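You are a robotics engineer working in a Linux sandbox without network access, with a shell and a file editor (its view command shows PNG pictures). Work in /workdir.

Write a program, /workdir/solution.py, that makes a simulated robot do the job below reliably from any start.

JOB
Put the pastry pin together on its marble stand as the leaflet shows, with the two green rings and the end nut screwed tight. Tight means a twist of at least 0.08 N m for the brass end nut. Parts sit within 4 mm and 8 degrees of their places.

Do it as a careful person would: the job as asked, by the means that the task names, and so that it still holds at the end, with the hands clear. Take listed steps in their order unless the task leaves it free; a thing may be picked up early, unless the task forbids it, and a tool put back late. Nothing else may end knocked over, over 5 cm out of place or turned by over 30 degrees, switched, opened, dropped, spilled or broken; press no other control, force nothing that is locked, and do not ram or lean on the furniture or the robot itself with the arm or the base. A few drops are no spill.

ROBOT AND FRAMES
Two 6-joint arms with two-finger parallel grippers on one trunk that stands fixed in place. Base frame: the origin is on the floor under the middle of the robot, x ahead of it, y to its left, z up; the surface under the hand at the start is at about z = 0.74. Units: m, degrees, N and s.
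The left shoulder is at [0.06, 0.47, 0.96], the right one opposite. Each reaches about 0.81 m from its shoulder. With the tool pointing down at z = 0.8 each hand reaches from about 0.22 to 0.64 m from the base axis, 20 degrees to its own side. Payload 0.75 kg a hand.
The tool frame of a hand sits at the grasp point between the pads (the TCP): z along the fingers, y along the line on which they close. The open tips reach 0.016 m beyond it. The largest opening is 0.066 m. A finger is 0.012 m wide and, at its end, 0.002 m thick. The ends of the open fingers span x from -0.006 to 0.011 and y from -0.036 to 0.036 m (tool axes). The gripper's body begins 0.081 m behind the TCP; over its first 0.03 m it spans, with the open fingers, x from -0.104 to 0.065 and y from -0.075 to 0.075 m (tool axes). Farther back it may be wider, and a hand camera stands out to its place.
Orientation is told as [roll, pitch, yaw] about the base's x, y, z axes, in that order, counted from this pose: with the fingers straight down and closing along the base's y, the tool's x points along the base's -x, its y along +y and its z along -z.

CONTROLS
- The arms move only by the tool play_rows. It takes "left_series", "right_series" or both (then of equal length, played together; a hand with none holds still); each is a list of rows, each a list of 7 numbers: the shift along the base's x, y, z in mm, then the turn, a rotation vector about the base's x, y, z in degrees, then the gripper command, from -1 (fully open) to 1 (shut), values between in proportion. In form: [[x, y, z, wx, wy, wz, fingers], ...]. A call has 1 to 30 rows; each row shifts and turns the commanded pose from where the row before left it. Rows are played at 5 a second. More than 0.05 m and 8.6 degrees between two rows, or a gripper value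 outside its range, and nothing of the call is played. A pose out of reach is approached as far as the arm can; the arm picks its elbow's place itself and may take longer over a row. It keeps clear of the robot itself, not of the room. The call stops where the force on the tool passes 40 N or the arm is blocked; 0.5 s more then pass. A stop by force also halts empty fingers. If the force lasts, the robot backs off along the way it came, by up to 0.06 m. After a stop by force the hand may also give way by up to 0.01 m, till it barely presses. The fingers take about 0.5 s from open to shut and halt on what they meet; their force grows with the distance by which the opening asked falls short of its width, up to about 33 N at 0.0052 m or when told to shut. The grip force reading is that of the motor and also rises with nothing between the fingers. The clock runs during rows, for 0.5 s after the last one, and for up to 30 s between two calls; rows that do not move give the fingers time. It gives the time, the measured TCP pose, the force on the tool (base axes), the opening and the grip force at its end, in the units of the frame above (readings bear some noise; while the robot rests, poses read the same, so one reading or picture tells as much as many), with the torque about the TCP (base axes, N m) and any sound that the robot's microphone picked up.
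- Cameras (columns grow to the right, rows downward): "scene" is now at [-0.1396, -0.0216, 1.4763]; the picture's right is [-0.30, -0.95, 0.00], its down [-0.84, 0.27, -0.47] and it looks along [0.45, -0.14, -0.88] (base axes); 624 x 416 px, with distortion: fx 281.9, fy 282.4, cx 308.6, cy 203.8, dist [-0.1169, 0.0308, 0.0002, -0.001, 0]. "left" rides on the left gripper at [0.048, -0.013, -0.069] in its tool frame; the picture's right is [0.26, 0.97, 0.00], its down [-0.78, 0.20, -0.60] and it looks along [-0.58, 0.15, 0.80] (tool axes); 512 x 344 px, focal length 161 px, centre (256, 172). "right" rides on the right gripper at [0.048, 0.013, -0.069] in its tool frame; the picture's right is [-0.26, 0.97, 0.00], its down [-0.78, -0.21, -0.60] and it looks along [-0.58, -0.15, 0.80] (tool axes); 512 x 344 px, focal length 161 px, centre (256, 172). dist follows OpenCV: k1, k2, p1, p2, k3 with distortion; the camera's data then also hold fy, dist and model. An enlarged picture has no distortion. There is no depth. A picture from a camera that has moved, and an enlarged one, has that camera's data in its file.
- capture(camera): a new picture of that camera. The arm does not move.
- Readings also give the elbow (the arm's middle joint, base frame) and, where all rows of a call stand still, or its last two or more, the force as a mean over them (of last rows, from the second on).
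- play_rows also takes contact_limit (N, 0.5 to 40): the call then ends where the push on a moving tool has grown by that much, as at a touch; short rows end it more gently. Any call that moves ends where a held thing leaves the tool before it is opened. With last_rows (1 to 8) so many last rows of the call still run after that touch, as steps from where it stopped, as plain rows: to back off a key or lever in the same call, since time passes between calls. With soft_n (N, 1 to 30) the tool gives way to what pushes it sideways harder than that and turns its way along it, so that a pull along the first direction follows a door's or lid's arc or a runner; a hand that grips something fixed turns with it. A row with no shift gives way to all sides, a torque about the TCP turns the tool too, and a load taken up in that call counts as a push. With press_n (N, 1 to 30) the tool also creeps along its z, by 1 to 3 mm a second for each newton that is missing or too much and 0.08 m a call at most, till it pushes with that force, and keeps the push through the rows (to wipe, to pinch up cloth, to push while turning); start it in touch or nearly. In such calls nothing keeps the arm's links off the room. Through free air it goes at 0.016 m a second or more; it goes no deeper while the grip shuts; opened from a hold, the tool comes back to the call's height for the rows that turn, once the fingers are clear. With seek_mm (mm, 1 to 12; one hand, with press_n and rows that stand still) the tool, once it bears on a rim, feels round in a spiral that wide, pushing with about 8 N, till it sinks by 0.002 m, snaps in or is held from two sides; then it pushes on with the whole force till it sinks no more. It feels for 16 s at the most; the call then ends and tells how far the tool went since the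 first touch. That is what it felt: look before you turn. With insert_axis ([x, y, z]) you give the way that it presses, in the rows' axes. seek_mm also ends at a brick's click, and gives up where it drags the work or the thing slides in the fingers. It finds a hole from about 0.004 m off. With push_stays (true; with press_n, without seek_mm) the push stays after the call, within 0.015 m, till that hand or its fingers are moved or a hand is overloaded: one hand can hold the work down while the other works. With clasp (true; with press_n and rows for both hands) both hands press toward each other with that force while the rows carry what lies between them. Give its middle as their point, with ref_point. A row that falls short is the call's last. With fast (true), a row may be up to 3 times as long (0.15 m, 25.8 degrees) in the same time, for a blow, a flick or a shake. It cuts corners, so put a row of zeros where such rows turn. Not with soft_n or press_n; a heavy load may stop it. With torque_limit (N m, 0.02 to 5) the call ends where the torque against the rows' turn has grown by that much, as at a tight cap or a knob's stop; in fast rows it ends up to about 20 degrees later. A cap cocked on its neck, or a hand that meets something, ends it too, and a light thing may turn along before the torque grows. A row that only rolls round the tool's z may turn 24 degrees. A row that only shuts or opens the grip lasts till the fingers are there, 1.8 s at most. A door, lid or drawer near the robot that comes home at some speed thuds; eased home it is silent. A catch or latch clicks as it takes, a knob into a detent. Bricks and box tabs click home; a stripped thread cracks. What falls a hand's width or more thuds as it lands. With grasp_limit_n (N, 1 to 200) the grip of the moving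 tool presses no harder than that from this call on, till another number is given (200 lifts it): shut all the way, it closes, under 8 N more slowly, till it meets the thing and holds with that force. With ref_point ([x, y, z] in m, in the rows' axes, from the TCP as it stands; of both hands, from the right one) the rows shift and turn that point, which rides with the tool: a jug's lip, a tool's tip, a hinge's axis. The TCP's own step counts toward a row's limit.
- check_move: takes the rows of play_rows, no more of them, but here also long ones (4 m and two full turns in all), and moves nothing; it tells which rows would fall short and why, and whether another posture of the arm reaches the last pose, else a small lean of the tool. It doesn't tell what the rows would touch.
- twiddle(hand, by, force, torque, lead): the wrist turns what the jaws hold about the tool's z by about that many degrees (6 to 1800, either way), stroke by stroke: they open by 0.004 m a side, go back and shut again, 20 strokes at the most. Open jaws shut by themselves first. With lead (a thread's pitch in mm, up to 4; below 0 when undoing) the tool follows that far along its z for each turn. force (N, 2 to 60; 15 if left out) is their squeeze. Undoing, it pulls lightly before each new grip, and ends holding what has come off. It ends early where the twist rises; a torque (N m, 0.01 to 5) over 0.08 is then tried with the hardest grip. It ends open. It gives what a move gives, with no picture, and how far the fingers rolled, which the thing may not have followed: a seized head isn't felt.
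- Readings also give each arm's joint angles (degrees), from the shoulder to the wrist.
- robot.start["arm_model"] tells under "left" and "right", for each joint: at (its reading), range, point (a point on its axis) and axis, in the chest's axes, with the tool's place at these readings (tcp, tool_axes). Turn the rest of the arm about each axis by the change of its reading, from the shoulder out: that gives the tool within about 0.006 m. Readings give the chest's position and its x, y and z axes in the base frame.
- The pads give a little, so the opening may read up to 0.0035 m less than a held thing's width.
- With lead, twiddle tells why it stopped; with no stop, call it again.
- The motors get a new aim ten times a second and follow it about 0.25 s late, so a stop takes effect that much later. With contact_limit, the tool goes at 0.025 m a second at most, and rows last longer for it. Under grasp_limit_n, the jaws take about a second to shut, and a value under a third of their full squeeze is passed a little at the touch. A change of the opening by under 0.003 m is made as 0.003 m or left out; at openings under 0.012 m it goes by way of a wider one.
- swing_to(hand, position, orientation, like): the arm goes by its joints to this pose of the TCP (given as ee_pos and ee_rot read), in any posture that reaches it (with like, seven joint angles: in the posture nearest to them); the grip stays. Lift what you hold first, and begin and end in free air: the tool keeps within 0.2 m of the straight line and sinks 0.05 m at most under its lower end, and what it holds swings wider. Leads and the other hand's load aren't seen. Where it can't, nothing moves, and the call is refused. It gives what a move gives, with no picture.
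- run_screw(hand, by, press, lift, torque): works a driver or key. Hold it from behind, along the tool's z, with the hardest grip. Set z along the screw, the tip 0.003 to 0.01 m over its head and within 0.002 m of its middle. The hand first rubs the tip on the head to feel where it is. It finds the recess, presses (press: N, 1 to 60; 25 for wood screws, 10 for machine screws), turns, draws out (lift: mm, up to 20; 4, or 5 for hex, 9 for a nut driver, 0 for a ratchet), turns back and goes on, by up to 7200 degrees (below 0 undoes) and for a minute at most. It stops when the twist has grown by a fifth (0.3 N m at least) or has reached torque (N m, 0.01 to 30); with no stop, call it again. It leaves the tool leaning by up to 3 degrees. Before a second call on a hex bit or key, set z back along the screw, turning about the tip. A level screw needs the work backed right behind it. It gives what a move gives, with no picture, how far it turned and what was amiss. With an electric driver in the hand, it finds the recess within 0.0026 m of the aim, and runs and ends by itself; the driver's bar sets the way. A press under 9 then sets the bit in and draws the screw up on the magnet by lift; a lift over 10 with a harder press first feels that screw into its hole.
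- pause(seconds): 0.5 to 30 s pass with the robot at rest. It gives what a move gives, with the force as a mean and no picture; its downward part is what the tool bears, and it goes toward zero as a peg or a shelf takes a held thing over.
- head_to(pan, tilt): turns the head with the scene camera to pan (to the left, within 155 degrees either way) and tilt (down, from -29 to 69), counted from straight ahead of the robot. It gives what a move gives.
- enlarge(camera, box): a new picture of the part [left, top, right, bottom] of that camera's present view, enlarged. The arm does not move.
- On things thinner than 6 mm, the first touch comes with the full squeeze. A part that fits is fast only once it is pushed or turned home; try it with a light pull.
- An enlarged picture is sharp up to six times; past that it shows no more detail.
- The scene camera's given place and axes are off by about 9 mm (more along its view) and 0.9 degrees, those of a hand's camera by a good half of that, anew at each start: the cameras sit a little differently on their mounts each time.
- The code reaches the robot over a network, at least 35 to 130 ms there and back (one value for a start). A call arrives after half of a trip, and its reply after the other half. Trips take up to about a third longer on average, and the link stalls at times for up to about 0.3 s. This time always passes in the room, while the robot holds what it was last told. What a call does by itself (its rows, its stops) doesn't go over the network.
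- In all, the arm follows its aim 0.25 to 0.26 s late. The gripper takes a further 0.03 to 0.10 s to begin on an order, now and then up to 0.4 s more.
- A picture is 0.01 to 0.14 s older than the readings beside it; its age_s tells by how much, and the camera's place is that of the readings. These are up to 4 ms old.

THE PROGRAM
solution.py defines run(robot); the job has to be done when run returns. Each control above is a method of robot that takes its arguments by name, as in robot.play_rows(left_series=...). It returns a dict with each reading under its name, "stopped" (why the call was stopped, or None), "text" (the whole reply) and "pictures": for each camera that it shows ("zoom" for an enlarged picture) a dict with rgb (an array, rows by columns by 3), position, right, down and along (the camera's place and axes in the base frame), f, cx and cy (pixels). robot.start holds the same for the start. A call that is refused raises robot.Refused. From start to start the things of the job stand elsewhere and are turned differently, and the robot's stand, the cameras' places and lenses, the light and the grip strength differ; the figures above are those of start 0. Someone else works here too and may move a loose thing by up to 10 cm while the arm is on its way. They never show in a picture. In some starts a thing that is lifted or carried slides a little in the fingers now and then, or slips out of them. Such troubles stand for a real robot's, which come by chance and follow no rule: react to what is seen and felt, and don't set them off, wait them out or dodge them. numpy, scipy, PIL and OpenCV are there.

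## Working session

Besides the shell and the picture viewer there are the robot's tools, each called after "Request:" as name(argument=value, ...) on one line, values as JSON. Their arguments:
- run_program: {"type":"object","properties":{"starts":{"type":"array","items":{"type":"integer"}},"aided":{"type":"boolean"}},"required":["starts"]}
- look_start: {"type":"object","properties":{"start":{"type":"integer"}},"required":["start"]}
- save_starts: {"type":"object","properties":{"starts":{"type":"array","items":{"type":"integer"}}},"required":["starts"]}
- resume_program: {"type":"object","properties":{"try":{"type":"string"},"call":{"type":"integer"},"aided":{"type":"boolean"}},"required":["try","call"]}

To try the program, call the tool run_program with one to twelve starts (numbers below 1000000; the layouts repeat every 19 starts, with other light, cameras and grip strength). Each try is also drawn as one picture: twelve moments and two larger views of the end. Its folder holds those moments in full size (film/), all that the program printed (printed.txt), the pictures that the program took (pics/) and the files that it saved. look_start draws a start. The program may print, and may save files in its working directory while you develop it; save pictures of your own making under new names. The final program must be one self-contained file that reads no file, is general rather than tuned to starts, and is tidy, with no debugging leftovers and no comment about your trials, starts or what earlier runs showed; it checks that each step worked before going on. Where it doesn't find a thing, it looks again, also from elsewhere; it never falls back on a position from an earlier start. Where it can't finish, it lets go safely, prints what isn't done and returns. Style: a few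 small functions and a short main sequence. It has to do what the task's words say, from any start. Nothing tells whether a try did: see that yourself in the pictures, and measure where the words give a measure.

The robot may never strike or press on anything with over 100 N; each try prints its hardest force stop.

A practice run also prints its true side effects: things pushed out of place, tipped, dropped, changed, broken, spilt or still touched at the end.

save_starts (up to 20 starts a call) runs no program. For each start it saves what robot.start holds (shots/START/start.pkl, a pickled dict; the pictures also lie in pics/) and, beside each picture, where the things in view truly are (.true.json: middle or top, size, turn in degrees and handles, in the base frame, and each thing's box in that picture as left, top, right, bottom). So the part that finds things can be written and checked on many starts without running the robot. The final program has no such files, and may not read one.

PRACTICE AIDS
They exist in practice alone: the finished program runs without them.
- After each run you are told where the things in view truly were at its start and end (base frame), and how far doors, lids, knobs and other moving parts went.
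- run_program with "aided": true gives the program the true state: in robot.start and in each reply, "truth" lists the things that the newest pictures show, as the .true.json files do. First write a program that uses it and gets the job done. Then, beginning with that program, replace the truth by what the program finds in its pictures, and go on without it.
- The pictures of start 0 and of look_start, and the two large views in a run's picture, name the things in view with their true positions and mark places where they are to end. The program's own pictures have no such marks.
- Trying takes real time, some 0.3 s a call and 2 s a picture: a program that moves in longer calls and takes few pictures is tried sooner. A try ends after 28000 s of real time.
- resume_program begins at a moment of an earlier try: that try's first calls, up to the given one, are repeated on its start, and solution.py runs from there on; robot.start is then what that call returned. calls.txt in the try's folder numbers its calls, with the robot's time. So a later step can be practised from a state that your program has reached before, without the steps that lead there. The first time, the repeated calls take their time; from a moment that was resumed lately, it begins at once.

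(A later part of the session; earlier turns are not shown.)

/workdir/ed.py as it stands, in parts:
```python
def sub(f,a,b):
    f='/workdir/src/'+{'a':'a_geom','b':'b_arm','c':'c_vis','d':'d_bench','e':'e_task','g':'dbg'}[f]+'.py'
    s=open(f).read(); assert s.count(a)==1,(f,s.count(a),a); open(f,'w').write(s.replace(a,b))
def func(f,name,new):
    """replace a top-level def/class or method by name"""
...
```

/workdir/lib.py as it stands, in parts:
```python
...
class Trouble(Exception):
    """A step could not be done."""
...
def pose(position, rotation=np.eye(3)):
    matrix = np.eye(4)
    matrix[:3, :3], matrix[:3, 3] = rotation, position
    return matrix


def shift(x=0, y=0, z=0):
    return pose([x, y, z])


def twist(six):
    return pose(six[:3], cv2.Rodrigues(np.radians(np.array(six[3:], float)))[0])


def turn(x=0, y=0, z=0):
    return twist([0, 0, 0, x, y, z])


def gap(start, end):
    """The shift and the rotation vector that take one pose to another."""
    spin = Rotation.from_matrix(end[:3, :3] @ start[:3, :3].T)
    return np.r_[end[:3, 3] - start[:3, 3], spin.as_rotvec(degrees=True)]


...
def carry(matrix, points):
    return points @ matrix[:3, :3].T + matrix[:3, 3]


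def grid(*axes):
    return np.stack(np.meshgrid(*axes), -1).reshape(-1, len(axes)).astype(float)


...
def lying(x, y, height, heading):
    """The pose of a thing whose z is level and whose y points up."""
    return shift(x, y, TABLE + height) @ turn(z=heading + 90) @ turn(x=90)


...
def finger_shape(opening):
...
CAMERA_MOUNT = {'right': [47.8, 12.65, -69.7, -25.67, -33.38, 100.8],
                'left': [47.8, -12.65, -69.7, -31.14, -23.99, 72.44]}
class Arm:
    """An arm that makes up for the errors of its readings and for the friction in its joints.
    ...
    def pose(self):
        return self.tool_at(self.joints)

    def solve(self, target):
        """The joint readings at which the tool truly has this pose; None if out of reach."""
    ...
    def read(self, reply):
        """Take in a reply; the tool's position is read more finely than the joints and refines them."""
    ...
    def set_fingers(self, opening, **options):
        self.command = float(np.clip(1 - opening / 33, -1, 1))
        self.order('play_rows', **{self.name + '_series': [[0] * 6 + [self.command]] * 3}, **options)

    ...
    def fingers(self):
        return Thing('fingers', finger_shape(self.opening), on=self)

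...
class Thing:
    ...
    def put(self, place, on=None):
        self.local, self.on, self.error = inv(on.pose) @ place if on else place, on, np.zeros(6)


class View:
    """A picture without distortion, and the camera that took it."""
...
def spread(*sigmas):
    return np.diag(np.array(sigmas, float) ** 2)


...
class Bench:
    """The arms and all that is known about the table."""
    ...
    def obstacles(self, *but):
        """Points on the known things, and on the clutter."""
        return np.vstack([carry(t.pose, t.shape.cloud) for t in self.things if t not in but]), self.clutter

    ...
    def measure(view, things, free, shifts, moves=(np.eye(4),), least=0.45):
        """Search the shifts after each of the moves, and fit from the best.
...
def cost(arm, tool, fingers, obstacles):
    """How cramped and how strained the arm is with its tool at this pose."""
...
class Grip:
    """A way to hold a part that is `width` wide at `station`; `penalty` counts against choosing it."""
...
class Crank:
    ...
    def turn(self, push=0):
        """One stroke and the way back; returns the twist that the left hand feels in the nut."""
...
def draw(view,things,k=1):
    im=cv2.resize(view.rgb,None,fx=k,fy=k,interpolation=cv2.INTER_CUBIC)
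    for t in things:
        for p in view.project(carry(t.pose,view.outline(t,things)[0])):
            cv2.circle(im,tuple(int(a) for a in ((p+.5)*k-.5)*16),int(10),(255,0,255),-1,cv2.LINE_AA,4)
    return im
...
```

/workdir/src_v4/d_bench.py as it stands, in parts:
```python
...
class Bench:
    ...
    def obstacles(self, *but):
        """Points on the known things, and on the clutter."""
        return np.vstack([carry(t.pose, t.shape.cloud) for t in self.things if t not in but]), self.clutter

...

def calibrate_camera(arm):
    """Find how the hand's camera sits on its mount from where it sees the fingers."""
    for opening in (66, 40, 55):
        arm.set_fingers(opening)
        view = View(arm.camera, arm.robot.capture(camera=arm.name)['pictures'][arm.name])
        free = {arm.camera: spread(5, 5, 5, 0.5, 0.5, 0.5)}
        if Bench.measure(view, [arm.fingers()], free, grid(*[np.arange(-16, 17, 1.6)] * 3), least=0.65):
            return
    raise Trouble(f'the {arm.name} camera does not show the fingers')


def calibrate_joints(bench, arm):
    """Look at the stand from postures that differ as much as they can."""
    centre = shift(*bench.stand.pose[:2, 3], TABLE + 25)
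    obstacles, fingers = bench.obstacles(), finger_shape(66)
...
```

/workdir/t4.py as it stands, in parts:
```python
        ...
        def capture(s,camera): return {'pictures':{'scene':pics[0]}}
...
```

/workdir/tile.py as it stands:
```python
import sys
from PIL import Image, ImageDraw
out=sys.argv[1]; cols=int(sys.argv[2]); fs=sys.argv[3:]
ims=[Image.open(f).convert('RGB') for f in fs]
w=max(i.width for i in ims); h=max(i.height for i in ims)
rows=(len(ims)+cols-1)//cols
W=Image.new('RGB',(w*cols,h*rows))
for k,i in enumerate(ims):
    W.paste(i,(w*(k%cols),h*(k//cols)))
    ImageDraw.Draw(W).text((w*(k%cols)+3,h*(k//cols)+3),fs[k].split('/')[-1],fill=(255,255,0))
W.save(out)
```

```bash
cd /workdir; cat src/dbg.py src/x_0.py src/x_e.py mk.sh sm.sh lg.sh ed.py; cat t6.py | head -60
```

```text
import pickle,time as _time,traceback,sys,io
_fit=fit; _n=[0]; QUIET=[False]; LOG=open('log.txt','w'); CALLS=[0]; RAW=open('raw.txt','w'); T0=_time.time()
def log(*a): print(f'[{CALLS[0]}]',*a,file=LOG,flush=True)
def fit(view,things,free,guess=None,**k):
    before={o:o.pose for o in free}; on={o:o.on.pose for o in free if getattr(o,'on',None)}
    q,c=_fit(view,things,free,guess,**k)
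    if not QUIET[0]:
        if getattr(view,'number',None) is None: _n[0]+=1; view.number=_n[0]; view.drawn=[]
        view.drawn+=[t for t in things if t not in view.drawn]
        cv2.imwrite(f'f{view.number:03d}.jpg',draw(view,view.drawn)[...,::-1])
        log(f'f{view.number:03d}',view.camera.name,round(float(q),2),*[f'{o.name[-6:]}{np.round(gap(inv(on[o])@before[o],inv(o.on.pose)@o.pose) if o in on else gap(before[o],o.pose),1)}' for o in free])
    return q,c
_search=Bench.search
def search(self,view,thing,*a,**k):
    QUIET[0]=True; r=_search(self,view,thing,*a,**k); QUIET[0]=False; log('search',view.camera.name,thing.name,r,thing.pose[:3,3],thing.pose[:3,2]); return r
Bench.search=search
_settle=Arm.settle
def settle(self,*a,**k):
    MISS.clear(); r=_settle(self,*a,**k); log('settle',self.name,*MISS); return r
MISS=[]; _line=Arm.line
def line(self,target,*a,**k):
    _line(self,target,*a,**k); g=gap(self.pose,target); MISS.append(f'{g[:3].round(1)}{norm(g[3:]):.1f}')
Arm.line=line
Arm.settle=settle
_setf=Arm.set_fingers
def set_fingers(self,o,**k):
    _setf(self,o,**k)
    if not o: log('fingers',self.name,o,'->',round(self.opening,1),self.reply[self.name+'_grasp_force'])
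Arm.set_fingers=set_fingers
_ti=Trouble.__init__
def _tinit(s,*a): log('TROUBLE',*a,'@',' < '.join(f.name for f in traceback.extract_stack()[-2:-8:-1])); Exception.__init__(s,*a)
Trouble.__init__=_tinit
_at=Course.at
def at(s,*a,**k):
    if not getattr(s,'told',0): s.told=1; log('COURSE',s.arm.name,s.goal.name,'cost',round(s.cost,1),'spin',s.spin,'pen',s.grip.penalty)
    return _at(s,*a,**k)
Course.at=at
_turn=Crank.turn
def cturn(s,*a,**k):
    r=_turn(s,*a,**k); log('twist',s.angle,round(r,2)); return r
Crank.turn=cturn
_share=share
def share(view,thing,mask):
    r=_share(view,thing,mask)
    if not QUIET[0]: log('share',round(float(r),2))
    return r
_adv=advance
def advance(arm,part,seat,out,**k):
    a=offset(part,seat); p=arm.pose; _adv(arm,part,seat,out,**k); log('ADVANCE',part.name,a.round(1),out,'moved',gap(p,arm.pose)[:3].round(1))
_cs=distance_left
def distance_left(bench,part,seat):
    try: return _cs(bench,part,seat)
    finally: log('SEATED',part.name,offset(part,seat).round(1))
class Proxy:
    def __init__(s,r): s._r=r; s.start=r.start; s.Refused=r.Refused
    def __getattr__(s,n):
        def f(**k):
            try: r=getattr(s._r,n)(**k)
            except s.Refused as e: log('REFUSED',n,e); raise
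            CALLS[0]+=1
            print(CALLS[0],n,str({a:(len(b),b[:2]) if 'series' in a else b for a,b in k.items()}),'\n   ',r['text'].replace('\n',' | '),file=RAW,flush=True)
            if r.get('stopped'): log('STOPPED',r['stopped'])
            odd=[l for l in r['text'].split('\n') if any(w in l for w in('heard','sound','slid','slip','microph'))]
            if odd: log('SOUND',odd)
            if 'truth' in r and n=='enlarge' and k['camera']=='scene':
                for t in r['truth']: TRUTH[t['name']+str(t['centre'][1]>0 if 'orange' in t['name'] else '')]=t
                LAST[:]=r['truth']
            return r
        return f
TRUTH={}; LAST=[]
def truth(bench):
    r=bench.robot.capture(camera='scene')
    if 'truth' in r:
        st=[t for t in r['truth'] if 'stand' in t['name']]
        if not st: return log('TRUE no stand')
        y=st[0]['yaw']%180; S=lying(*np.array(st[0]['centre'][:2])*1000,AXIS_HEIGHT,y)
        log('TRUE',st[0]['centre'],y,*[f"| {n} {np.round(carry(inv(S),np.array(t['centre'])*1000))} t{t['tilt']}" for n in ('barrel','green','axle','loose','brass') for t in r['truth'] if n in t['name']])
def load_error(bench,tag=''):
    st=[t for t in LAST if 'stand' in t['name']]
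    if not st: return
    S=lying(*np.array(st[0]['centre'][:2])*1000,AXIS_HEIGHT,st[0]['yaw']%180)
    g=sorted([np.array(t['centre'])*1000 for t in LAST if 'green' in t['name'] and abs(t['centre'][2]-0.79)<0.003],key=lambda c:c[1])
    if len(g)==2 and 160<norm(g[1]-g[0])<175: S=lying(*np.array(st[0]['centre'][:2])*1000,AXIS_HEIGHT,np.degrees(np.arctan2(*(g[1]-g[0])[1::-1])))
    for arm in bench.arms:
        if arm.load:
            p=arm.load; key={'axle':'axle','green ring':'green','loose handle':'loose','end nut':'brass','barrel':'barrel'}[p.name]
            z=p.shape.outer[[0,-1],0].mean(); M=inv(bench.cradle.pose)@p.pose; mine=carry(M,np.array([0,0,z]))
            c=[(carry(inv(S),np.array(t['centre'])*1000),t) for t in LAST if key in t['name']]
            if c:
                true,t=min(c,key=lambda e:norm(e[0]-mine)); zw=p.pose[:3,2]
                log('ERR',tag,p.name,(true-mine).round(1),'tilt',t['tilt'],round(np.degrees(np.arccos(zw[2])),1))
_insp=Bench.inspect
def inspect(s,*a):
    r=_insp(s,*a); load_error(s); return r
Bench.inspect=inspect
class _P(pickle.Pickler):
    def persistent_id(s,o):
        if isinstance(o,Proxy): return 'robot'
        if isinstance(o,type) and o.__name__ in('Bench','Arm','Thing','Lathe','Solid','Grip','Course'): return 'c'+o.__name__
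        for k in('STAND','LEAFLET','BARREL','RING','HANDLE','AXLE','NUT'):
            if o is globals()[k]: return 'c'+k
def checkpoint(bench):
    with open(f'c{CALLS[0]}.pkl','wb') as f:
        pickle.dump((CALLS[0],bench.robot.start),f); _P(f).dump(bench)
def restore(robot,path):
    class U(pickle.Unpickler):
        def persistent_load(s,p): return robot if p=='robot' else globals()[p[1:]]
    with open('/workdir/runs/'+path+'.pkl','rb') as f:
        CALLS[0],robot.start=pickle.load(f); b=U(f).load()
    for a in b.arms: a.pair=b.arms
    return b
_next=next_step
def next_step(bench):
    step=_next(bench); S=bench.cradle.pose
    log('HEAD',*[f"| {t.name} {np.round(carry(inv(S),t.pose[:3,3]),1)}" for t in bench.mounted()]); truth(bench); checkpoint(bench)
    log('STEP',step and step[0],f'real {_time.time()-T0:.0f}s'); return step
_fb=find_bore
def find_bore(bench,course):
    _fb(bench,course); log('BORE',offset(bench.axle,course.goal).round(1))
_hd=hold_down
def hold_down(bench,arm):
    _hd(bench,arm); log('PRESS',arm.name,MISS[-1],arm.reply[arm.name+'_ft_force'])
_drag=Arm.drag
def drag(s,way,*a,**k):
    p=s.pose; _drag(s,way,*a,**k); log('DRAG',s.name,way.round(1),gap(p,s.pose)[:3].round(1))
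Arm.drag=drag
_run=run; RESUME=None
def run(robot):
    global Bench
    robot=Proxy(robot)
    if RESUME:
        b=restore(robot,RESUME); Bench.__new__=lambda *a: b; Bench.__init__=lambda *a: None
    _run(robot)

RESUME='039_start32/c224'
_l2=Arm.line; B=[]
_fa=fit_axle
def fit_axle(bench):
    B[:]=[bench]
    try: _fa(bench)
    except Exception: log(traceback.format_exc())
    truth(bench); raise SystemExit
def line2(self,target,stride=10,learn=True):
    g=gap(self.pose,target)
    if B and self.load is B[0].axle and not learn and norm(g[:3])>40:
        s=self.pose
        for k in range(1,3):
            _l2(self,nudged(s,g*k/2),stride,learn); log('part',k,gap(self.pose,nudged(s,g*k/2)).round(1),self.reply['right_ft_force']); truth(B[0])
    else: _l2(self,target,stride,learn)
Arm.line=line2
_hd2=hold_down
def hold_down(bench,arm):
    bench.scene_view(carry(bench.axle.pose,AXLE.corners),carry(bench.stand.pose,STAND.corners)) if 0 else bench.scene_view(np.vstack([carry(t.pose,t.shape.corners) for t in (bench.stand,bench.axle)])); load_error(bench,'arm only'); log(bench.right.error.round(1)); _hd2(bench,arm)
#!/bin/bash
cd /workdir/src
cat a_geom.py b_arm.py c_vis.py d_bench.py $(ls e_task.py 2>/dev/null) dbg_draw.py > ../lib.py
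cat ../lib.py dbg.py $1 > ../solution.py
#!/bin/bash
# sm.sh RUNNUMBER : short summary of every try of a batch
for d in /workdir/runs/$1_start*; do echo "== $(basename $d)"; 
sed 's/  */ /g; s/\[ /[/g; s/-0\. /0 /g; s/-0\.\]/0]/g; s/\. / /g; s/\.\]/]/g' $d/log.txt > /tmp/l.txt
grep -E "STEP|TROUBLE|SOUND|REFUS" /tmp/l.txt | sed 's/ real.*//; s/STEP //; s/ < run.*//; s/ the / /g' | tr '\n' ';' | cut -c1-${W:-1500}; echo
grep TRUE /tmp/l.txt | tail -1 | cut -c1-220;  tail -n 1 $d/printed.txt; done
#!/bin/bash
# lg.sh RUN 'grep pattern' [firstPic nPics]
d=$(ls -d /workdir/runs/$1* | head -1)
sed 's/  */ /g; s/\[ /[/g; s/-0\. /0 /g; s/-0\.\]/0]/g; s/\. / /g; s/\.\]/]/g' $d/log.txt | grep -E "${2:-.}" | cut -c1-${W:-260}
tail -n 12 $d/printed.txt
[ -n "$3" ] && python3 /workdir/tile.py /workdir/v/b.png 4 $(ls $d/f[0-9]*.jpg | tail -n +$3 | head -n ${4:-8})
true
def sub(f,a,b):
    f='/workdir/src/'+{'a':'a_geom','b':'b_arm','c':'c_vis','d':'d_bench','e':'e_task','g':'dbg'}[f]+'.py'
    s=open(f).read(); assert s.count(a)==1,(f,s.count(a),a); open(f,'w').write(s.replace(a,b))
def func(f,name,new):
    """replace a top-level def/class or method by name"""
    import re
    f='/workdir/src/'+{'a':'a_geom','b':'b_arm','c':'c_vis','d':'d_bench','e':'e_task','g':'dbg'}[f]+'.py'
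    L=open(f).read().split('\n'); hits=[i for i,l in enumerate(L) if re.match(r'\s{0,4}(def|class) '+name+r'\b',l)]; assert len(hits)==1,(name,hits)
    i=hits[0]; ind=len(L[i])-len(L[i].lstrip()); j=i+1
    while j<len(L) and (not L[j].strip() or len(L[j])-len(L[j].lstrip())>ind): j+=1
    while not L[j-1].strip(): j-=1
    new=new.strip('\n').split('\n') if new else []
    if not new:
        while j<len(L) and not L[j].strip(): j+=1
    open(f,'w').write('\n'.join(L[:i]+new+L[j:]))
import sys,pickle,types
exec(open('lib.py').read())
def restore(path):
    class U(pickle.Unpickler):
        def persistent_load(s,p): return R if p=='robot' else globals()[p[1:]]
    R=types.SimpleNamespace()
    with open('/workdir/runs/'+path+'.pkl','rb') as f:
        _,R.start=pickle.load(f); return U(f).load()
if __name__=='__main__':
    b=restore('039_start32/c224'); arm=b.right; arm.opening=5.0; arm.grip=ROD_GRIPS[0]; print(arm.camera.local[:3,3]); outs=[]
    for k,hide in ((0,0),(3,0),(0,1),(3,1)):
        pic=dict(b.robot.start['pictures']['right']); pic['rgb']=cv2.imread(f'runs/041_start32/r{k}.png')[...,::-1].copy()
        take_up(arm,b.axle); scr=[arm.fingers()]
        if hide: scr.append(Thing('x',Solid([grid([-400,-10],[-20,20],[-30,40])]),on=arm))
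        v=View(arm.camera,pic,scr); p0=inv(arm.pose)@b.axle.pose
        arm.grip.slack=Grip(-28,90,5,12,34).slack
        for r in (6,3,3):
            q=b.see_load(v,arm,r); p=inv(arm.pose)@b.axle.pose; print(k,hide,round(q,2),gap(p0,p).round(2),carry(p,np.array([0,0,-260.])).round(1))
        im=cv2.resize(draw(v,[b.axle]),None,fx=1.2,fy=1.2); t=v.project(carry(b.axle.pose,np.array([[0,0,-260.]])))[0]*1.2*im.shape[1]/(512*1.2); cv2.circle(im,tuple(t.astype(int)),3,(255,255,0),1); outs.append(im)
    cv2.imwrite('v/b.png',np.hstack(outs[1::2])[...,::-1])
```

```bash
cd /workdir; ls runs/045_start51/pics | head; cat runs/045_start51/log.txt | head; cat runs/045_start51/pics/*left*.json | head -40; python3 tile.py v/b.png 2 runs/045_start51/f001.jpg runs/045_start51/f003.jpg; ls shots; grep -h "f00[12] " runs/04*/log.txt runs/039*/log.txt | cut -c1-120
```

```text
000_left.json
000_left.png
000_right.json
000_right.png
000_scene.json
000_scene.png
002_scene.json
002_scene.png
005_left.json
005_left.png
[5] f001 left 0.33 left[-15.1  -5.8  10.    0.4   0.1   0. ]
[7] f002 left 0.29 left[-13.9  -6.4   8.2   0.2  -0.    0.1]
[9] f003 left 0.39 left[-15.   -5.7  12.6   0.1   0.1   0.2]
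[9] TROUBLE the left camera does not show the fingers @ calibrate_camera < get_ready < run < run < <module> < _run_code
[14] f004 left 0.37 left[-14.8  -5.7  10.    0.4   0.1   0. ]
[16] f005 left 0.27 left[-13.7  -6.5   6.9   0.2  -0.    0.1]
[18] f006 left 0.33 left[-15.3  -5.8  12.8   0.    0.    0.2]
[18] TROUBLE the left camera does not show the fingers @ calibrate_camera < get_ready < run < run < <module> < _run_code
[23] f007 left 0.36 left[-14.8  -5.6  10.    0.4   0.1   0. ]
[25] f008 left 0.29 left[-13.9  -6.4   8.    0.2  -0.    0.1]
{"position": [0.3823, 0.2555, 1.0823], "right": [-0.2529, 0.9674, 0.0161], "down": [0.7864, 0.1958, 0.5859], "along": [0.5636, 0.1608, -0.8102], "f": 161.3, "cx": 256.0, "cy": 172.0, "age_s": 0.023}{"position": [0.2687, 0.4555, 1.0856], "right": [-0.2551, 0.9669, -0.0054], "down": [0.7655, 0.2053, 0.6098], "along": [0.5907, 0.1515, -0.7925], "f": 161.3, "cx": 256.0, "cy": 172.0, "age_s": 0.047}{"position": [0.2686, 0.4555, 1.0854], "right": [-0.2552, 0.9669, -0.0053], "down": [0.7656, 0.2054, 0.6098], "along": [0.5906, 0.1516, -0.7925], "f": 161.3, "cx": 256.0, "cy": 172.0, "age_s": 0.03}{"position": [0.2684, 0.4556, 1.0853], "right": [-0.2553, 0.9669, -0.0051], "down": [0.7659, 0.2054, 0.6093], "along": [0.5901, 0.1517, -0.7929], "f": 161.3, "cx": 256.0, "cy": 172.0, "age_s": 0.029}{"position": [0.2682, 0.4559, 1.0852], "right": [-0.2554, 0.9669, -0.0044], "down": [0.7667, 0.2053, 0.6084], "along": [0.5891, 0.152, -0.7936], "f": 161.3, "cx": 256.0, "cy": 172.0, "age_s": 0.031}{"position": [0.268, 0.4559, 1.0852], "right": [-0.2555, 0.9668, -0.0042], "down": [0.7671, 0.2053, 0.6079], "along": [0.5885, 0.1521, -0.794], "f": 161.3, "cx": 256.0, "cy": 172.0, "age_s": 0.04}{"position": [0.2679, 0.456, 1.0852], "right": [-0.2556, 0.9668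, -0.0041], "down": [0.7671, 0.2054, 0.6078], "along": [0.5884, 0.1522, -0.7941], "f": 161.3, "cx": 256.0, "cy": 172.0, "age_s": 0.016}{"position": [0.2677, 0.456, 1.0854], "right": [-0.2562, 0.9667, -0.0053], "down": [0.7636, 0.2057, 0.612], "along": [0.5927, 0.1527, -0.7908], "f": 161.3, "cx": 256.0, "cy": 172.0, "age_s": 0.027}{"position": [0.2676, 0.456, 1.0852], "right": [-0.2563, 0.9666, -0.0053], "down": [0.7635, 0.2058, 0.6121], "along": [0.5928, 0.1528, -0.7907], "f": 161.3, "cx": 256.0, "cy": 172.0, "age_s": 0.046}{"position": [0.2675, 0.4561, 1.0852], "right": [-0.2564, 0.9666, -0.0053], "down": [0.7636, 0.2058, 0.612], "along": [0.5927, 0.1529, -0.7908], "f": 161.3, "cx": 256.0, "cy": 172.0, "age_s": 0.045}{"position": [0.2674, 0.4562, 1.0852], "right": [-0.2565, 0.9666, -0.0052], "down": [0.7636, 0.2059, 0.6119], "along": [0.5926, 0.153, -0.7909], "f": 161.3, "cx": 256.0, "cy": 172.0, "age_s": 0.023}{"position": [0.2673, 0.4562, 1.0852], "right": [-0.2566, 0.9665, -0.0051], "down": [0.7636, 0.206, 0.6119], "along": [0.5925, 0.1531, -0.7909], "f": 161.3, "cx": 256.0, "cy": 172.0, "age_s": 0.032}{"position": [0.2672, 0.4563, 1.0851], "right": [-0.2567, 0.9665, -0.0051], "down": [0.7636, 0.206, 0.6118], "along": [0.5924, 0.1532, -0.791], "f": 161.3, "cx": 256.0, "cy": 172.0, "age_s": 0.042}{"position": [0.2672, 0.4566, 1.0853], "right": [-0.2567, 0.9665, -0.0051], "down": [0.7637, 0.206, 0.6118], "along": [0.5924, 0.1531, -0.791], "f": 161.3, "cx": 256.0, "cy": 172.0, "age_s": 0.03}{"position": [0.2671, 0.4566, 1.0853], "right": [-0.2567, 0.9665, -0.0051], "down": [0.7637, 0.206, 0.6118], "along": [0.5923, 0.1532, -0.7911], "f": 161.3, "cx": 256.0, "cy": 172.0, "age_s": 0.029}{"position": [0.267, 0.4566, 1.0853], "right": [-0.2567, 0.9665, -0.005], "down": [0.7638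, 0.206, 0.6118], "along": [0.5923, 0.1532, -0.7911], "f": 161.3, "cx": 256.0, "cy": 172.0, "age_s": 0.028}{"position": [0.2669, 0.4566, 1.0853], "right": [-0.2567, 0.9665, -0.0049], "down": [0.7638, 0.2059, 0.6117], "along": [0.5922, 0.1532, -0.7912], "f": 161.3, "cx": 256.0, "cy": 172.0, "age_s": 0.023}{"position": [0.2668, 0.4566, 1.0853], "right": [-0.2567, 0.9665, -0.0049], "down": [0.7639, 0.2059, 0.6116], "along": [0.5921, 0.1532, -0.7912], "f": 161.3, "cx": 256.0, "cy": 172.0, "age_s": 0.045}{"position": [0.2667, 0.4566, 1.0853], "right": [-0.2567, 0.9665, -0.0048], "down": [0.7639, 0.2059, 0.6116], "along": [0.5921, 0.1533, -0.7912], "f": 161.3, "cx": 256.0, "cy": 172.0, "age_s": 0.045}{"position": [0.2666, 0.4564, 1.0851], "right": [-0.2565, 0.9666, -0.005], "down": [0.764, 0.2058, 0.6115], "along": [0.5921, 0.153, -0.7912], "f": 161.3, "cx": 256.0, "cy": 172.0, "age_s": 0.023}{"position": [0.2667, 0.4564, 1.0852], "right": [-0.2565, 0.9666, -0.005], "down": [0.7639, 0.2058, 0.6116], "along": [0.5922, 0.153, -0.7911], "f": 161.3, "cx": 256.0, "cy": 172.0, "age_s": 0.032}{"position": [0.2667, 0.4564, 1.0852], "right": [-0.2564, 0.9666, -0.005], "down": [0.7639, 0.2058, 0.6117], "along": [0.5923, 0.153, -0.791], "f": 161.3, "cx": 256.0, "cy": 172.0, "age_s": 0.044}{"position": [0.2668, 0.4565, 1.0852], "right": [-0.2564, 0.9666, -0.0054], "down": [0.7628, 0.2057, 0.6131], "along": [0.5937, 0.1531, -0.79], "f": 161.3, "cx": 256.0, "cy": 172.0, "age_s": 0.022}{"position": [0.2668, 0.4565, 1.0852], "right": [-0.2564, 0.9666, -0.0053], "down": [0.7628, 0.2057, 0.613], "along": [0.5937, 0.1531, -0.79], "f": 161.3, "cx": 256.0, "cy": 172.0, "age_s": 0.041}{"position": [0.2667, 0.4565, 1.0852], "right": [-0.2564, 0.9666, -0.0053], "down": [0.7629, 0.2057, 0.613], "along":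 [0.5936, 0.1531, -0.7901], "f": 161.3, "cx": 256.0, "cy": 172.0, "age_s": 0.031}{"position": [0.2666, 0.4565, 1.0852], "right": [-0.2564, 0.9666, -0.0052], "down": [0.7629, 0.2056, 0.613], "along": [0.5936, 0.1532, -0.79], "f": 161.3, "cx": 256.0, "cy": 172.0, "age_s": 0.015}{"position": [0.2663, 0.4564, 1.0856], "right": [-0.2563, 0.9666, -0.0053], "down": [0.7627, 0.2056, 0.6132], "along": [0.5938, 0.1531, -0.7899], "f": 161.3, "cx": 256.0, "cy": 172.0, "age_s": 0.025}{"position": [0.2665, 0.4564, 1.0855], "right": [-0.2563, 0.9666, -0.0057], "down": [0.7616, 0.2056, 0.6145], "along": [0.5951, 0.1531, -0.7889], "f": 161.3, "cx": 256.0, "cy": 172.0, "age_s": 0.02}0
1
10
11
12
13
14
15
16
17
18
2
3
4
5
6
7
8
9
[180] f001 scene 0.9 stand[-0.1  0.1  0.  -0.  -0.   0.1]
[180] f001 scene 0.91 axle[ 0. -0. -0. -0.  0. -0.]
[180] f001 scene 0.85 handle[-0. -0. -0.  0.  0. -0.]
[180] f001 scene 0.79 nd nut[ 0.1 -0.1 -0.  -0.   0.   0. ]
[181] f002 scene 0.91 stand[ 0.1 -0.1  0.  -0.   0.  -0.1]
[181] f002 scene 0.84 barrel[ 0.   0.  -0.   0.1 -0.  -0. ]
[181] f002 scene 0.86 n ring[ 0.  -0.1 -0.   0.1 -0.1 -0. ]
[181] f002 scene 0.94 n ring[-0. -0. -0. -0.  0.  0.]
[228] f001 scene 0.83 stand[ 0.6 -0.8  0.  -0.   0.  -0. ]
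[228] f001 scene 0.9 axle[ 0.5 -0.8 -0.1 -0.  -0.  -0.1]
[228] f001 scene 0.8 handle[ 0.8 -0.7 -0.   0.  -0.   0. ]
[228] f001 scene 0.81 nd nut[ 0.6 -0.7  0.  -0.  -0.   0. ]
[229] f002 scene 0.82 stand[-0.   0.1  0.   0.  -0.   0.1]
[229] f002 scene 0.8 barrel[-0.5 -0.5 -0.1  0.  -0.  -0. ]
[229] f002 scene 0.87 n ring[-0.  -0.1  0.  -0.1 -0.2 -0. ]
[229] f002 scene 0.84 n ring[ 0.  -0.   0.   0.1  0.1  0. ]
[228] f001 scene 0.84 stand[ 0.6 -0.8  0.  -0.   0.  -0. ]
[228] f001 scene 0.9 axle[ 0.5 -0.8 -0.1 -0.  -0.  -0.1]
[228] f001 scene 0.78 handle[ 0.7 -0.8 -0.   0.  -0.   0. ]
[228] f001 scene 0.81 nd nut[ 0.6 -0.7  0.  -0.   0.  -0. ]
[229] f002 scene 0.81 stand[-0.   0.1  0.   0.  -0.   0.1]
[229] f002 scene 0.8 barrel[-0.5 -0.5 -0.1  0.  -0.  -0. ]
[229] f002 scene 0.93 n ring[ 0.  -0.1  0.  -0.1 -0.2 -0. ]
[229] f002 scene 0.82 n ring[ 0. -0.  0.  0.  0.  0.]
[228] f001 scene 0.82 stand[ 0.7 -0.7  0.   0.  -0.   0. ]
[228] f001 scene 0.88 axle[ 0.5 -0.8 -0.  -0.  -0.  -0.1]
[228] f001 scene 0.78 handle[ 0.7 -0.7 -0.   0.  -0.   0. ]
[228] f001 scene 0.81 nd nut[ 0.6 -0.8 -0.  -0.   0.  -0. ]
[229] f002 scene 0.82 scene[ 0.9 -0.6  0.1  0.   0.   0. ]
[229] f002 scene 0.82 barrel[-0.6 -0.6 -0.1 -0.1  0.  -0. ]
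[229] f002 scene 0.91 n ring[ 0.  -0.2  0.1 -0.1 -0.1 -0. ]
[229] f002 scene 0.89 n ring[ 0.  -0.   0.   0.1  0.1  0. ]
[228] f001 scene 0.84 stand[ 0.6 -0.8  0.  -0.   0.  -0. ]
[228] f001 scene 0.9 axle[ 0.5 -0.8 -0.1 -0.  -0.  -0.1]
[228] f001 scene 0.78 handle[ 0.7 -0.8 -0.   0.  -0.   0. ]
[228] f001 scene 0.81 nd nut[ 0.6 -0.7  0.  -0.   0.  -0. ]
[229] f002 scene 0.82 scene[ 0.9 -0.5  0.1  0.1  0.  -0. ]
[229] f002 scene 0.8 barrel[-0.6 -0.7 -0.2 -0.  -0.  -0. ]
[229] f002 scene 0.93 n ring[ 0.  -0.1  0.1 -0.1 -0.2 -0. ]
[229] f002 scene 0.82 n ring[ 0. -0.  0.  0.  0.  0.]
[5] f001 left 0.95 left[ 2.6  0.2  0.9 -0.   0.1  0.1]
[8] f002 right 0.91 right[-3.8 -7.5 -2.  -0.1  0.   0.2]
[5] f001 left 0.91 left[-1.5 -0.6 -3.6  0.3 -0.1 -0.2]
[8] f002 right 0.88 right[ 2.3 -1.9  5.6  0.1  0.1 -0. ]
[5] f001 left 0.33 left[-15.1  -5.8  10.    0.4   0.1   0. ]
[7] f002 left 0.29 left[-13.9  -6.4   8.2   0.2  -0.    0.1]
[5] f001 left 0.96 left[ 3.7  3.   3.4 -0.2  0.3  0.1]
[8] f002 right 0.87 right[-1.2 -0.   5.9 -0.5  0.2  0.2]
[5] f001 left 0.85 left[ 1.1  4.1 -6.4 -0.  -0.  -0.1]
[8] f002 right 0.55 right[-7.7 -2.3  6.7 -0.2 -0.1 -0. ]
[5] f001 left 0.92 left[-0.9  0.5  4.   0.2  0.1 -0. ]
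[8] f002 right 0.9 right[-6.  -4.   7.7 -0.1  0.1  0. ]
[5] f001 left 0.9 left[ 0.8 -2.8 -4.4  0.3  0.1 -0. ]
[8] f002 right 0.9 right[-0.5  5.4  6.8 -0.4  0.  -0.1]
[5] f001 left 0.95 left[ 0.7 -2.2 -2.1  0.3  0.2 -0.1]
[8] f002 right 0.87 right[ 0.5 -2.8 -3.4 -0.1 -0.1  0.1]
```

View /workdir/v/b.png

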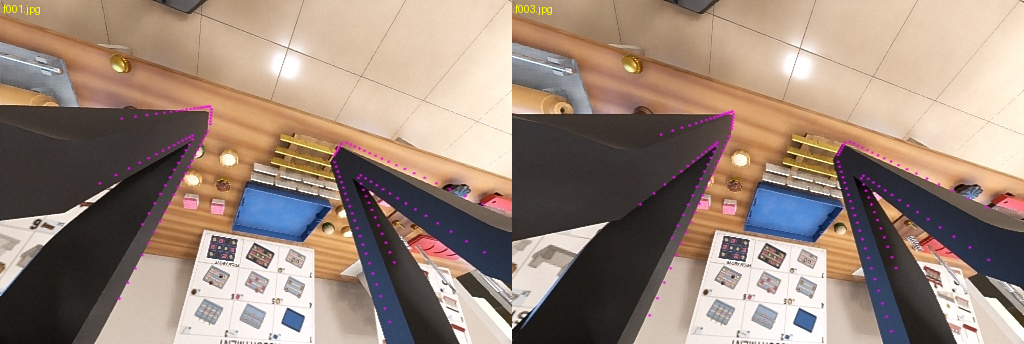

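```bash
cd /workdir; ./mk.sh x_0.py; grep -n "left_gripper_width" runs/045_start51/raw.txt | sed -n 2,8p | grep -o "^[0-9]*\|left_gripper_width: [0-9.]*" | tr '\n' ' '; cat > t7.py <<'E'
import sys,pickle,types,json,time
exec(open('lib.py').read())
R=types.SimpleNamespace(start=pickle.load(open('shots/0/start.pkl','rb')))
def load(p):
    d=json.load(open(p+'.json')); d['rgb']=cv2.imread(p+'.png')[...,::-1].copy(); return d
outs=[]
for n,op in (('005',65.9),('007',40),('009',55)):
    arm=Arm(R,'left',[]); arm.opening=op
    v=View(arm.camera,load(f'runs/045_start51/pics/{n}_left'))
    p0=arm.camera.pose
    for k in range(3):
        t=time.time()
        q=Bench.measure(v,[arm.fingers()],{arm.camera:spread(8,8,8,1.5,1.5,1.5)},grid(*[np.arange(-24,25,1.6)]*3),least=0.01)
        print(n,round(q,2),(inv(p0)@arm.camera.pose)[:3,3].round(1),gap(p0,arm.camera.pose).round(1),round(time.time()-t,1))
    outs.append(draw(v,[arm.fingers()]))
cv2.imwrite('v/b.png',np.hstack(outs)[...,::-1])
E
python3 t7.py
```

```text
6 left_gripper_width: 0.066 8 left_gripper_width: 0.066 12 left_gripper_width: 0.0399 16 left_gripper_width: 0.0551 20 left_gripper_width: 0.0551 24 left_gripper_width: 0.0551 26 left_gripper_width: 0.066 005 0.48 [-11.8   5.2  20.9] [ 18.9  -6.9 -14.1   0.4   3.5   0. ] 0.2
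005 0.88 [-7.8  2.2 15.4] [ 12.3  -4.5 -11.3  -0.8   0.1   0.2] 0.1
005 0.9 [-7.4  1.9 15.3] [ 12.   -4.3 -11.5  -0.9  -0.3   0.1] 0.1
007 0.33 [-11.5   2.1  22.5] [ 17.2  -7.  -17.2   1.5   0.5  -0.7] 0.2
007 0.71 [-9.6  0.4 15.2] [ 11.3  -6.6 -12.3   0.7  -1.    0.6] 0.1
007 0.73 [-10.2   0.2  15.5] [ 11.5  -7.2 -12.7   1.   -1.3   1.1] 0.1Traceback (most recent call last):
  File "/workdir/t7.py", line 9, in <module>
    v=View(arm.camera,load(f'runs/045_start51/pics/{n}_left'))
                      ~~~~^^^^^^^^^^^^^^^^^^^^^^^^^^^^^^^^^^^
  File "/workdir/t7.py", line 5, in load
    d=json.load(open(p+'.json')); d['rgb']=cv2.imread(p+'.png')[...,::-1].copy(); return d
                ~~~~^^^^^^^^^^^
FileNotFoundError: [Errno 2] No such file or directory: 'runs/045_start51/pics/009_left.json'
```

View /workdir/v/b.png

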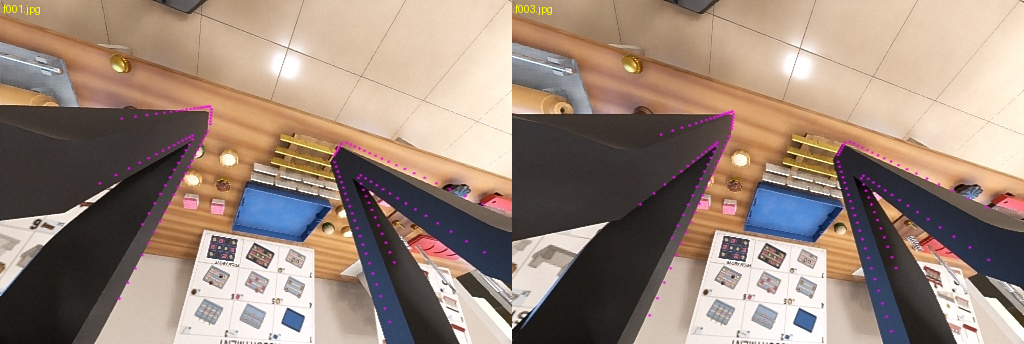

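Request:
save_starts(starts=[51,100,101,102,103,104,105,106,107,108,109,110,111,112,113,114,115,116,117,118])

```text
shots/51: start.pkl, pics/000_scene.true.json, pics/000_right.true.json, pics/000_left.true.json
shots/100: start.pkl, pics/000_scene.true.json, pics/000_right.true.json, pics/000_left.true.json
shots/101: start.pkl, pics/000_scene.true.json, pics/000_right.true.json, pics/000_left.true.json
shots/102: start.pkl, pics/000_scene.true.json, pics/000_right.true.json, pics/000_left.true.json
shots/103: start.pkl, pics/000_scene.true.json, pics/000_right.true.json, pics/000_left.true.json
shots/104: start.pkl, pics/000_scene.true.json, pics/000_right.true.json, pics/000_left.true.json
shots/105: start.pkl, pics/000_scene.true.json, pics/000_right.true.json, pics/000_left.true.json
shots/106: start.pkl, pics/000_scene.true.json, pics/000_right.true.json, pics/000_left.true.json
shots/107: start.pkl, pics/000_scene.true.json, pics/000_right.true.json, pics/000_left.true.json
shots/108: start.pkl, pics/000_scene.true.json, pics/000_right.true.json, pics/000_left.true.json
shots/109: start.pkl, pics/000_scene.true.json, pics/000_right.true.json, pics/000_left.true.json
shots/110: start.pkl, pics/000_scene.true.json, pics/000_right.true.json, pics/000_left.true.json
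shots/111: start.pkl, pics/000_scene.true.json, pics/000_right.true.json, pics/000_left.true.json
shots/112: start.pkl, pics/000_scene.true.json, pics/000_right.true.json, pics/000_left.true.json
shots/113: start.pkl, pics/000_scene.true.json, pics/000_right.true.json, pics/000_left.true.json
shots/114: start.pkl, pics/000_scene.true.json, pics/000_right.true.json, pics/000_left.true.json
shots/115: start.pkl, pics/000_scene.true.json, pics/000_right.true.json, pics/000_left.true.json
shots/116: start.pkl, pics/000_scene.true.json, pics/000_right.true.json, pics/000_left.true.json
shots/117: start.pkl, pics/000_scene.true.json, pics/000_right.true.json, pics/000_left.true.json
shots/118: start.pkl, pics/000_scene.true.json, pics/000_right.true.json, pics/000_left.true.json
```

Request:
save_starts(starts=[119,120,121,122,123,124,125,126,127,128,129,130,131,132,133,134,135,136,137,138])

```text
shots/119: start.pkl, pics/000_scene.true.json, pics/000_right.true.json, pics/000_left.true.json
shots/120: start.pkl, pics/000_scene.true.json, pics/000_right.true.json, pics/000_left.true.json
shots/121: start.pkl, pics/000_scene.true.json, pics/000_right.true.json, pics/000_left.true.json
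shots/122: start.pkl, pics/000_scene.true.json, pics/000_right.true.json, pics/000_left.true.json
shots/123: start.pkl, pics/000_scene.true.json, pics/000_right.true.json, pics/000_left.true.json
shots/124: start.pkl, pics/000_scene.true.json, pics/000_right.true.json, pics/000_left.true.json
shots/125: start.pkl, pics/000_scene.true.json, pics/000_right.true.json, pics/000_left.true.json
shots/126: start.pkl, pics/000_scene.true.json, pics/000_right.true.json, pics/000_left.true.json
shots/127: start.pkl, pics/000_scene.true.json, pics/000_right.true.json, pics/000_left.true.json
shots/128: start.pkl, pics/000_scene.true.json, pics/000_right.true.json, pics/000_left.true.json
shots/129: start.pkl, pics/000_scene.true.json, pics/000_right.true.json, pics/000_left.true.json
shots/130: start.pkl, pics/000_scene.true.json, pics/000_right.true.json, pics/000_left.true.json
shots/131: start.pkl, pics/000_scene.true.json, pics/000_right.true.json, pics/000_left.true.json
shots/132: start.pkl, pics/000_scene.true.json, pics/000_right.true.json, pics/000_left.true.json
shots/133: start.pkl, pics/000_scene.true.json, pics/000_right.true.json, pics/000_left.true.json
shots/134: start.pkl, pics/000_scene.true.json, pics/000_right.true.json, pics/000_left.true.json
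shots/135: start.pkl, pics/000_scene.true.json, pics/000_right.true.json, pics/000_left.true.json
shots/136: start.pkl, pics/000_scene.true.json, pics/000_right.true.json, pics/000_left.true.json
shots/137: start.pkl, pics/000_scene.true.json, pics/000_right.true.json, pics/000_left.true.json
shots/138: start.pkl, pics/000_scene.true.json, pics/000_right.true.json, pics/000_left.true.json
```

```bash
cd /workdir; cat > t8.py <<'E'
import sys,pickle,types,json,time,os
exec(open('lib.py').read())
rows=[]
for s in sorted(map(int,os.listdir('shots'))):
  R=types.SimpleNamespace(start=pickle.load(open(f'shots/{s}/start.pkl','rb')))
  for name in('left','right'):
    res=[]
    for method in (0,1):
        arm=Arm(R,name,[]); v=View(arm.camera,R.start['pictures'][name]); p0=arm.camera.pose
        if method==0: q=Bench.measure(v,[arm.fingers()],{arm.camera:spread(5,5,5,.5,.5,.5)},grid(*[np.arange(-16,17,1.6)]*3),least=0.01)
        else:
            for reach,sw in ((16,0),(12,0),(8,0),(2,.5)):
                q=Bench.measure(v,[arm.fingers()],{arm.camera:spread(7,7,7,sw,sw,sw)},grid(*[np.linspace(-reach,reach,21)]*3),least=0.01)
        d=inv(p0)@arm.camera.pose
        res.append((q,gap(np.eye(4),d)))
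    rows.append(np.r_[res[1][0],res[1][1]])
    if min(res[0][0],res[1][0])<0.8 or norm(res[0][1]-res[1][1])>0.8: print(s,name,*[f'{q:.2f} {g.round(1)}' for q,g in res])
rows=np.array(rows); print(rows.mean(0).round(2),rows.std(0).round(2),abs(rows).max(0).round(1),rows[:,0].min())
E
python3 t8.py
```

```text
8 left 0.53 [-3.9  8.   9.4 -0.1 -0.1 -0.1] 0.85 [-3.7  3.7 13.3 -0.1 -0.1 -0.4]
51 left 0.40 [-11.6   2.6  22.2   0.   -0.3   0.1] 0.87 [-7.9  1.9 15.4 -0.  -0.3 -0.5]
131 right 0.53 [-1.6  1.9 12.4  0.   0.1  0.4] 0.89 [-1.3  1.7 11.3  0.   0.1  0.1]
[ 0.88 -0.28  0.01  1.05  0.07  0.   -0.01] [0.03 3.21 2.88 6.37 0.11 0.18 0.3 ] [ 0.9  9.8  6.7 15.4  0.3  0.4  0.7] 0.8108074069023132
```

```bash
cd /workdir; cat > /tmp/e.py <<'E'
from ed import *
func('d','calibrate_camera','''
def calibrate_camera(arm):
    """Find how the hand's camera sits on its mount from where it sees the fingers."""
    for opening in (66, 40, 55):
        arm.set_fingers(opening)
        view = View(arm.camera, arm.robot.capture(camera=arm.name)['pictures'][arm.name])
        arm.camera.local = twist(CAMERA_MOUNT[arm.name])
        for reach, tilt in ((16, 0), (12, 0), (8, 0), (2, 0.5)):
            free, shifts = {arm.camera: spread(7, 7, 7, *[tilt] * 3)}, grid(*[np.linspace(-reach, reach, 21)] * 3)
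            quality = Bench.measure(view, [arm.fingers()], free, shifts, least=0.1)
        if quality > 0.7:
            return
    raise Trouble(f'the {arm.name} camera does not show the fingers')
''')
sub('d',"return np.vstack([carry(t.pose, t.shape.cloud) for t in self.things if t not in but]), self.clutter",
"known = [carry(thing.pose, thing.shape.cloud) for thing in self.things if thing not in but]\n        return np.vstack([np.zeros((0, 3)), *known]), self.clutter")
E
python3 /tmp/e.py 2>&1 || (cp /tmp/e.py e_tmp.py; python3 e_tmp.py; rm e_tmp.py); grep -c "7, 7, 7" src/d_bench.py; W=200 ./lg.sh 045_start21 'TROUBLE|STEP|twist' | awk '!/twist/ || NR%8==0' | tail -40; grep -n "out of reach" runs/045_start21/raw.txt | cut -c1-700 | head -3
```

```text
1
[42] STEP move the loose handle aside real 96s
[64] STEP move the end nut aside real 130s
[93] STEP lay the barrel on the stand real 169s
[123] STEP fit the left ring real 214s
[185] STEP fit the right ring real 337s
[226] STEP fit the axle real 425s
[296] STEP fit the loose handle real 580s
[341] STEP screw the nut tight real 711s
[356] TROUBLE the right arm was stopped: out of reach @ play < follow < swing < __init__ < fit_nut < run
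[366] STEP screw the nut tight real 748s
[429] TROUBLE the right arm was stopped: out of reach @ play < follow < swing < turn < cturn < fit_nut
[446] STEP screw the nut tight real 1039s
[458] TROUBLE the right arm was stopped: out of reach @ play < follow < swing < __init__ < fit_nut < run
[468] STEP screw the nut tight real 1072s
[481] TROUBLE the right arm was stopped: out of reach @ play < follow < swing < __init__ < fit_nut < run
[491] STEP screw the nut tight real 1107s
[534] twist 90 0.05
[562] TROUBLE the right arm was stopped: out of reach @ play < follow < swing < turn < cturn < fit_nut
[579] STEP screw the nut tight real 1440s
[609] TROUBLE the right arm was stopped: out of reach @ play < follow < swing < turn < cturn < fit_nut
[626] STEP screw the nut tight real 1526s
[675] twist 90 0.04
[704] STEP None real 1806s
While trying to screw the nut tight: the right arm was stopped: out of reach.
While trying to screw the nut tight: the right arm was stopped: out of reach.
While trying to screw the nut tight: the right arm was stopped: out of reach.
While trying to screw the nut tight: the right arm was stopped: out of reach.
While trying to screw the nut tight: the right arm was stopped: out of reach.
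While trying to screw the nut tight: the right arm was stopped: out of reach.
712:    time_s: 637.3 | left_ee_pos: [0.3155, 0.4703, 1.0168] | left_ee_rot: [-0.1, -1.2, 0.1] | left_ft_force: [-0.9, -0.2, -0.2] | left_torque: [-0.03, -0.02, -0.08] | left_gripper_width: 0.0502 | left_grasp_force: 0.0 | left_joint angles: [-0.2, -19.7, 0.0, 118.5, 0.1, 80.0, -0.2] | left_elbow: [0.0149, 0.4701, 1.262] | right_ee_pos: [0.4403, -0.2423, 0.7958] | right_ee_rot: [-31.9, -8.1, 93.9] | right_ft_force: [3.4, 1.8, -3.8] | right_torque: [0.07, 0.03, 0.0] | right_gripper_width: 0.0399 | right_grasp_force: 0.1 | right_joint angles: [35.4, 23.1, 0.0, 123.1, -76.4, 10.4, 17.2] | right_elbow: [0.2, -0.3701, 1.2131] | right hand out of reach, approached as far as the arm can: row 6 (row
858:    time_s: 795.4 | left_ee_pos: [0.4642, 0.0689, 0.7892] | left_ee_rot: [8.9, -53.5, -105.8] | left_ft_force: [-0.3, 1.7, 0.8] | left_torque: [0.07, 0.01, 0.05] | left_gripper_width: 0.025 | left_grasp_force: 32.7 | left_joint angles: [29.9, 48.6, 0.0, 85.0, 75.6, 49.1, -126.5] | left_elbow: [0.2888, 0.3378, 1.113] | right_ee_pos: [0.44, -0.2434, 0.7962] | right_ee_rot: [-31.8, -7.6, 93.6] | right_ft_force: [5.1, 3.0, -3.1] | right_torque: [-0.06, -0.02, 0.0] | right_gripper_width: 0.0399 | right_grasp_force: 0.0 | right_joint angles: [35.6, 23.0, 0.0, 123.0, -73.9, 11.1, 14.7] | right_elbow: [0.2, -0.37, 1.2131] | right hand out of reach, approached as far as the arm can: row 14 (row 1
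916:    time_s: 843.8 | left_ee_pos: [0.3159, 0.4705, 1.0174] | left_ee_rot: [0.0, -1.4, 0.1] | left_ft_force: [-0.7, 0.6, 0.6] | left_torque: [0.01, -0.06, -0.07] | left_gripper_width: 0.0481 | left_grasp_force: 0.0 | left_joint angles: [-0.1, -19.8, 0.0, 118.5, 0.0, 79.9, -0.1] | left_elbow: [0.015, 0.4701, 1.262] | right_ee_pos: [0.4413, -0.2435, 0.7962] | right_ee_rot: [-31.9, -7.8, 93.8] | right_ft_force: [4.4, 2.2, -1.9] | right_torque: [0.1, -0.01, 0.13] | right_gripper_width: 0.0399 | right_grasp_force: 0.1 | right_joint angles: [35.3, 23.0, 0.0, 122.9, -74.3, 10.7, 14.9] | right_elbow: [0.1998, -0.371, 1.2128] | right hand out of reach, approached as far as the arm can: row 6 (row 6
```

```bash
cd /workdir; ./mk.sh x_0.py; cat > t9.py <<'E'
import sys,pickle,types,json,time,os
exec(open('lib.py').read())
for s in range(19):
    R=types.SimpleNamespace(start=pickle.load(open(f'shots/{s}/start.pkl','rb')))
    T=json.load(open(f'shots/{s}/pics/000_scene.true.json')); T=T if isinstance(T,list) else T.get('things',T)
    st=[t for t in T if 'stand' in t['name']][0]
    b=Bench(R); b.stand.put(lying(*np.array(st['centre'][:2])*1000,0,st['yaw']%180)); b.things=[b.stand]; arm=b.right
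    out=[]
    for least in (8,20):
      o=[]
      for tilt in (110,95,80,65,50):
        grip=Grip(50,tilt,8,25,40); best=run=[]
        for spin in range(200,341,5):
            tool=b.cradle.pose@turn(y=180)@shift(z=90)@turn(z=spin)@inv(grip.pose); q=arm.solve(tool)
            run=run+[(spin,q)] if cost(arm,tool,finger_shape(40),b.obstacles())<12 and q[4]>least else []
            if len(run)>len(best): best=run
        o.append(f'{best[0][0]}-{best[-1][0]}' if best else '-')
      out.append(' '.join(o))
    print(s,np.round(st['centre'][:2],2),round(st['yaw']%180),' | '.join(out))
E
python3 t9.py
```

```text
0 [ 0.48 -0.06] 88 250-335 240-335 235-335 225-295 215-290 | 250-335 240-335 235-290 225-285 215-290
1 [ 0.53 -0.07] 90 265-335 255-335 250-335 245-300 235-295 | 265-335 255-335 250-295 245-290 235-295
2 [ 0.46 -0.1 ] 86 235-335 230-335 220-335 210-290 210-285 | 235-335 230-335 220-285 210-285 210-285
3 [ 0.52 -0.02] 98 275-335 265-335 260-335 255-305 250-300 | 275-335 265-335 260-295 255-295 250-300
4 [ 0.53 -0.12] 90 255-335 250-335 245-300 240-300 235-295 | 255-335 250-335 245-290 240-290 235-295
5 [0.47 0.09] 85 300-330 270-335 255-335 240-335 230-295 | 300-330 270-335 255-335 240-290 230-280
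6 [ 0.52 -0.06] 92 265-335 260-335 250-335 245-300 240-295 | 265-335 260-335 250-295 245-290 240-295
7 [ 0.45 -0.04] 90 250-335 240-335 230-335 220-290 210-290 | 250-335 240-335 230-290 220-285 210-290
8 [ 0.46 -0.04] 105 260-335 255-335 250-300 245-300 240-295 | 260-335 255-335 250-295 245-295 240-295
9 [ 0.52 -0.01] 95 275-335 265-335 260-335 250-300 245-300 | 275-335 265-335 260-300 250-295 245-300
10 [0.48 0.08] 90 295-335 275-335 260-335 250-300 240-295 | 295-335 275-335 260-335 250-290 240-290
11 [ 0.47 -0.02] 89 260-335 250-335 240-335 230-295 220-290 | 260-335 250-335 240-295 230-285 220-290
12 [ 0.47 -0.02] 92 260-335 250-335 240-335 230-295 225-290 | 260-335 250-335 240-295 230-285 225-290
13 [ 0.57 -0.  ] 99 295-335 285-335 275-335 275-310 270-305 | 295-335 285-335 275-300 275-300 270-305
14 [0.47 0.03] 96 275-335 260-335 255-335 245-295 235-295 | 275-335 260-335 255-300 245-290 235-295
15 [0.51 0.07] 92 300-335 280-335 270-335 260-300 250-300 | 300-335 280-335 270-335 260-295 250-295
16 [0.51 0.  ] 88 275-335 265-335 250-335 245-295 235-295 | 275-335 265-335 250-335 245-290 235-295
17 [0.52 0.09] 85 - 290-335 270-335 255-335 245-300 | - 290-335 270-335 255-295 245-285
18 [ 0.48 -0.02] 90 260-335 250-335 240-335 235-295 225-290 | 260-335 250-335 240-295 235-285 225-290
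```

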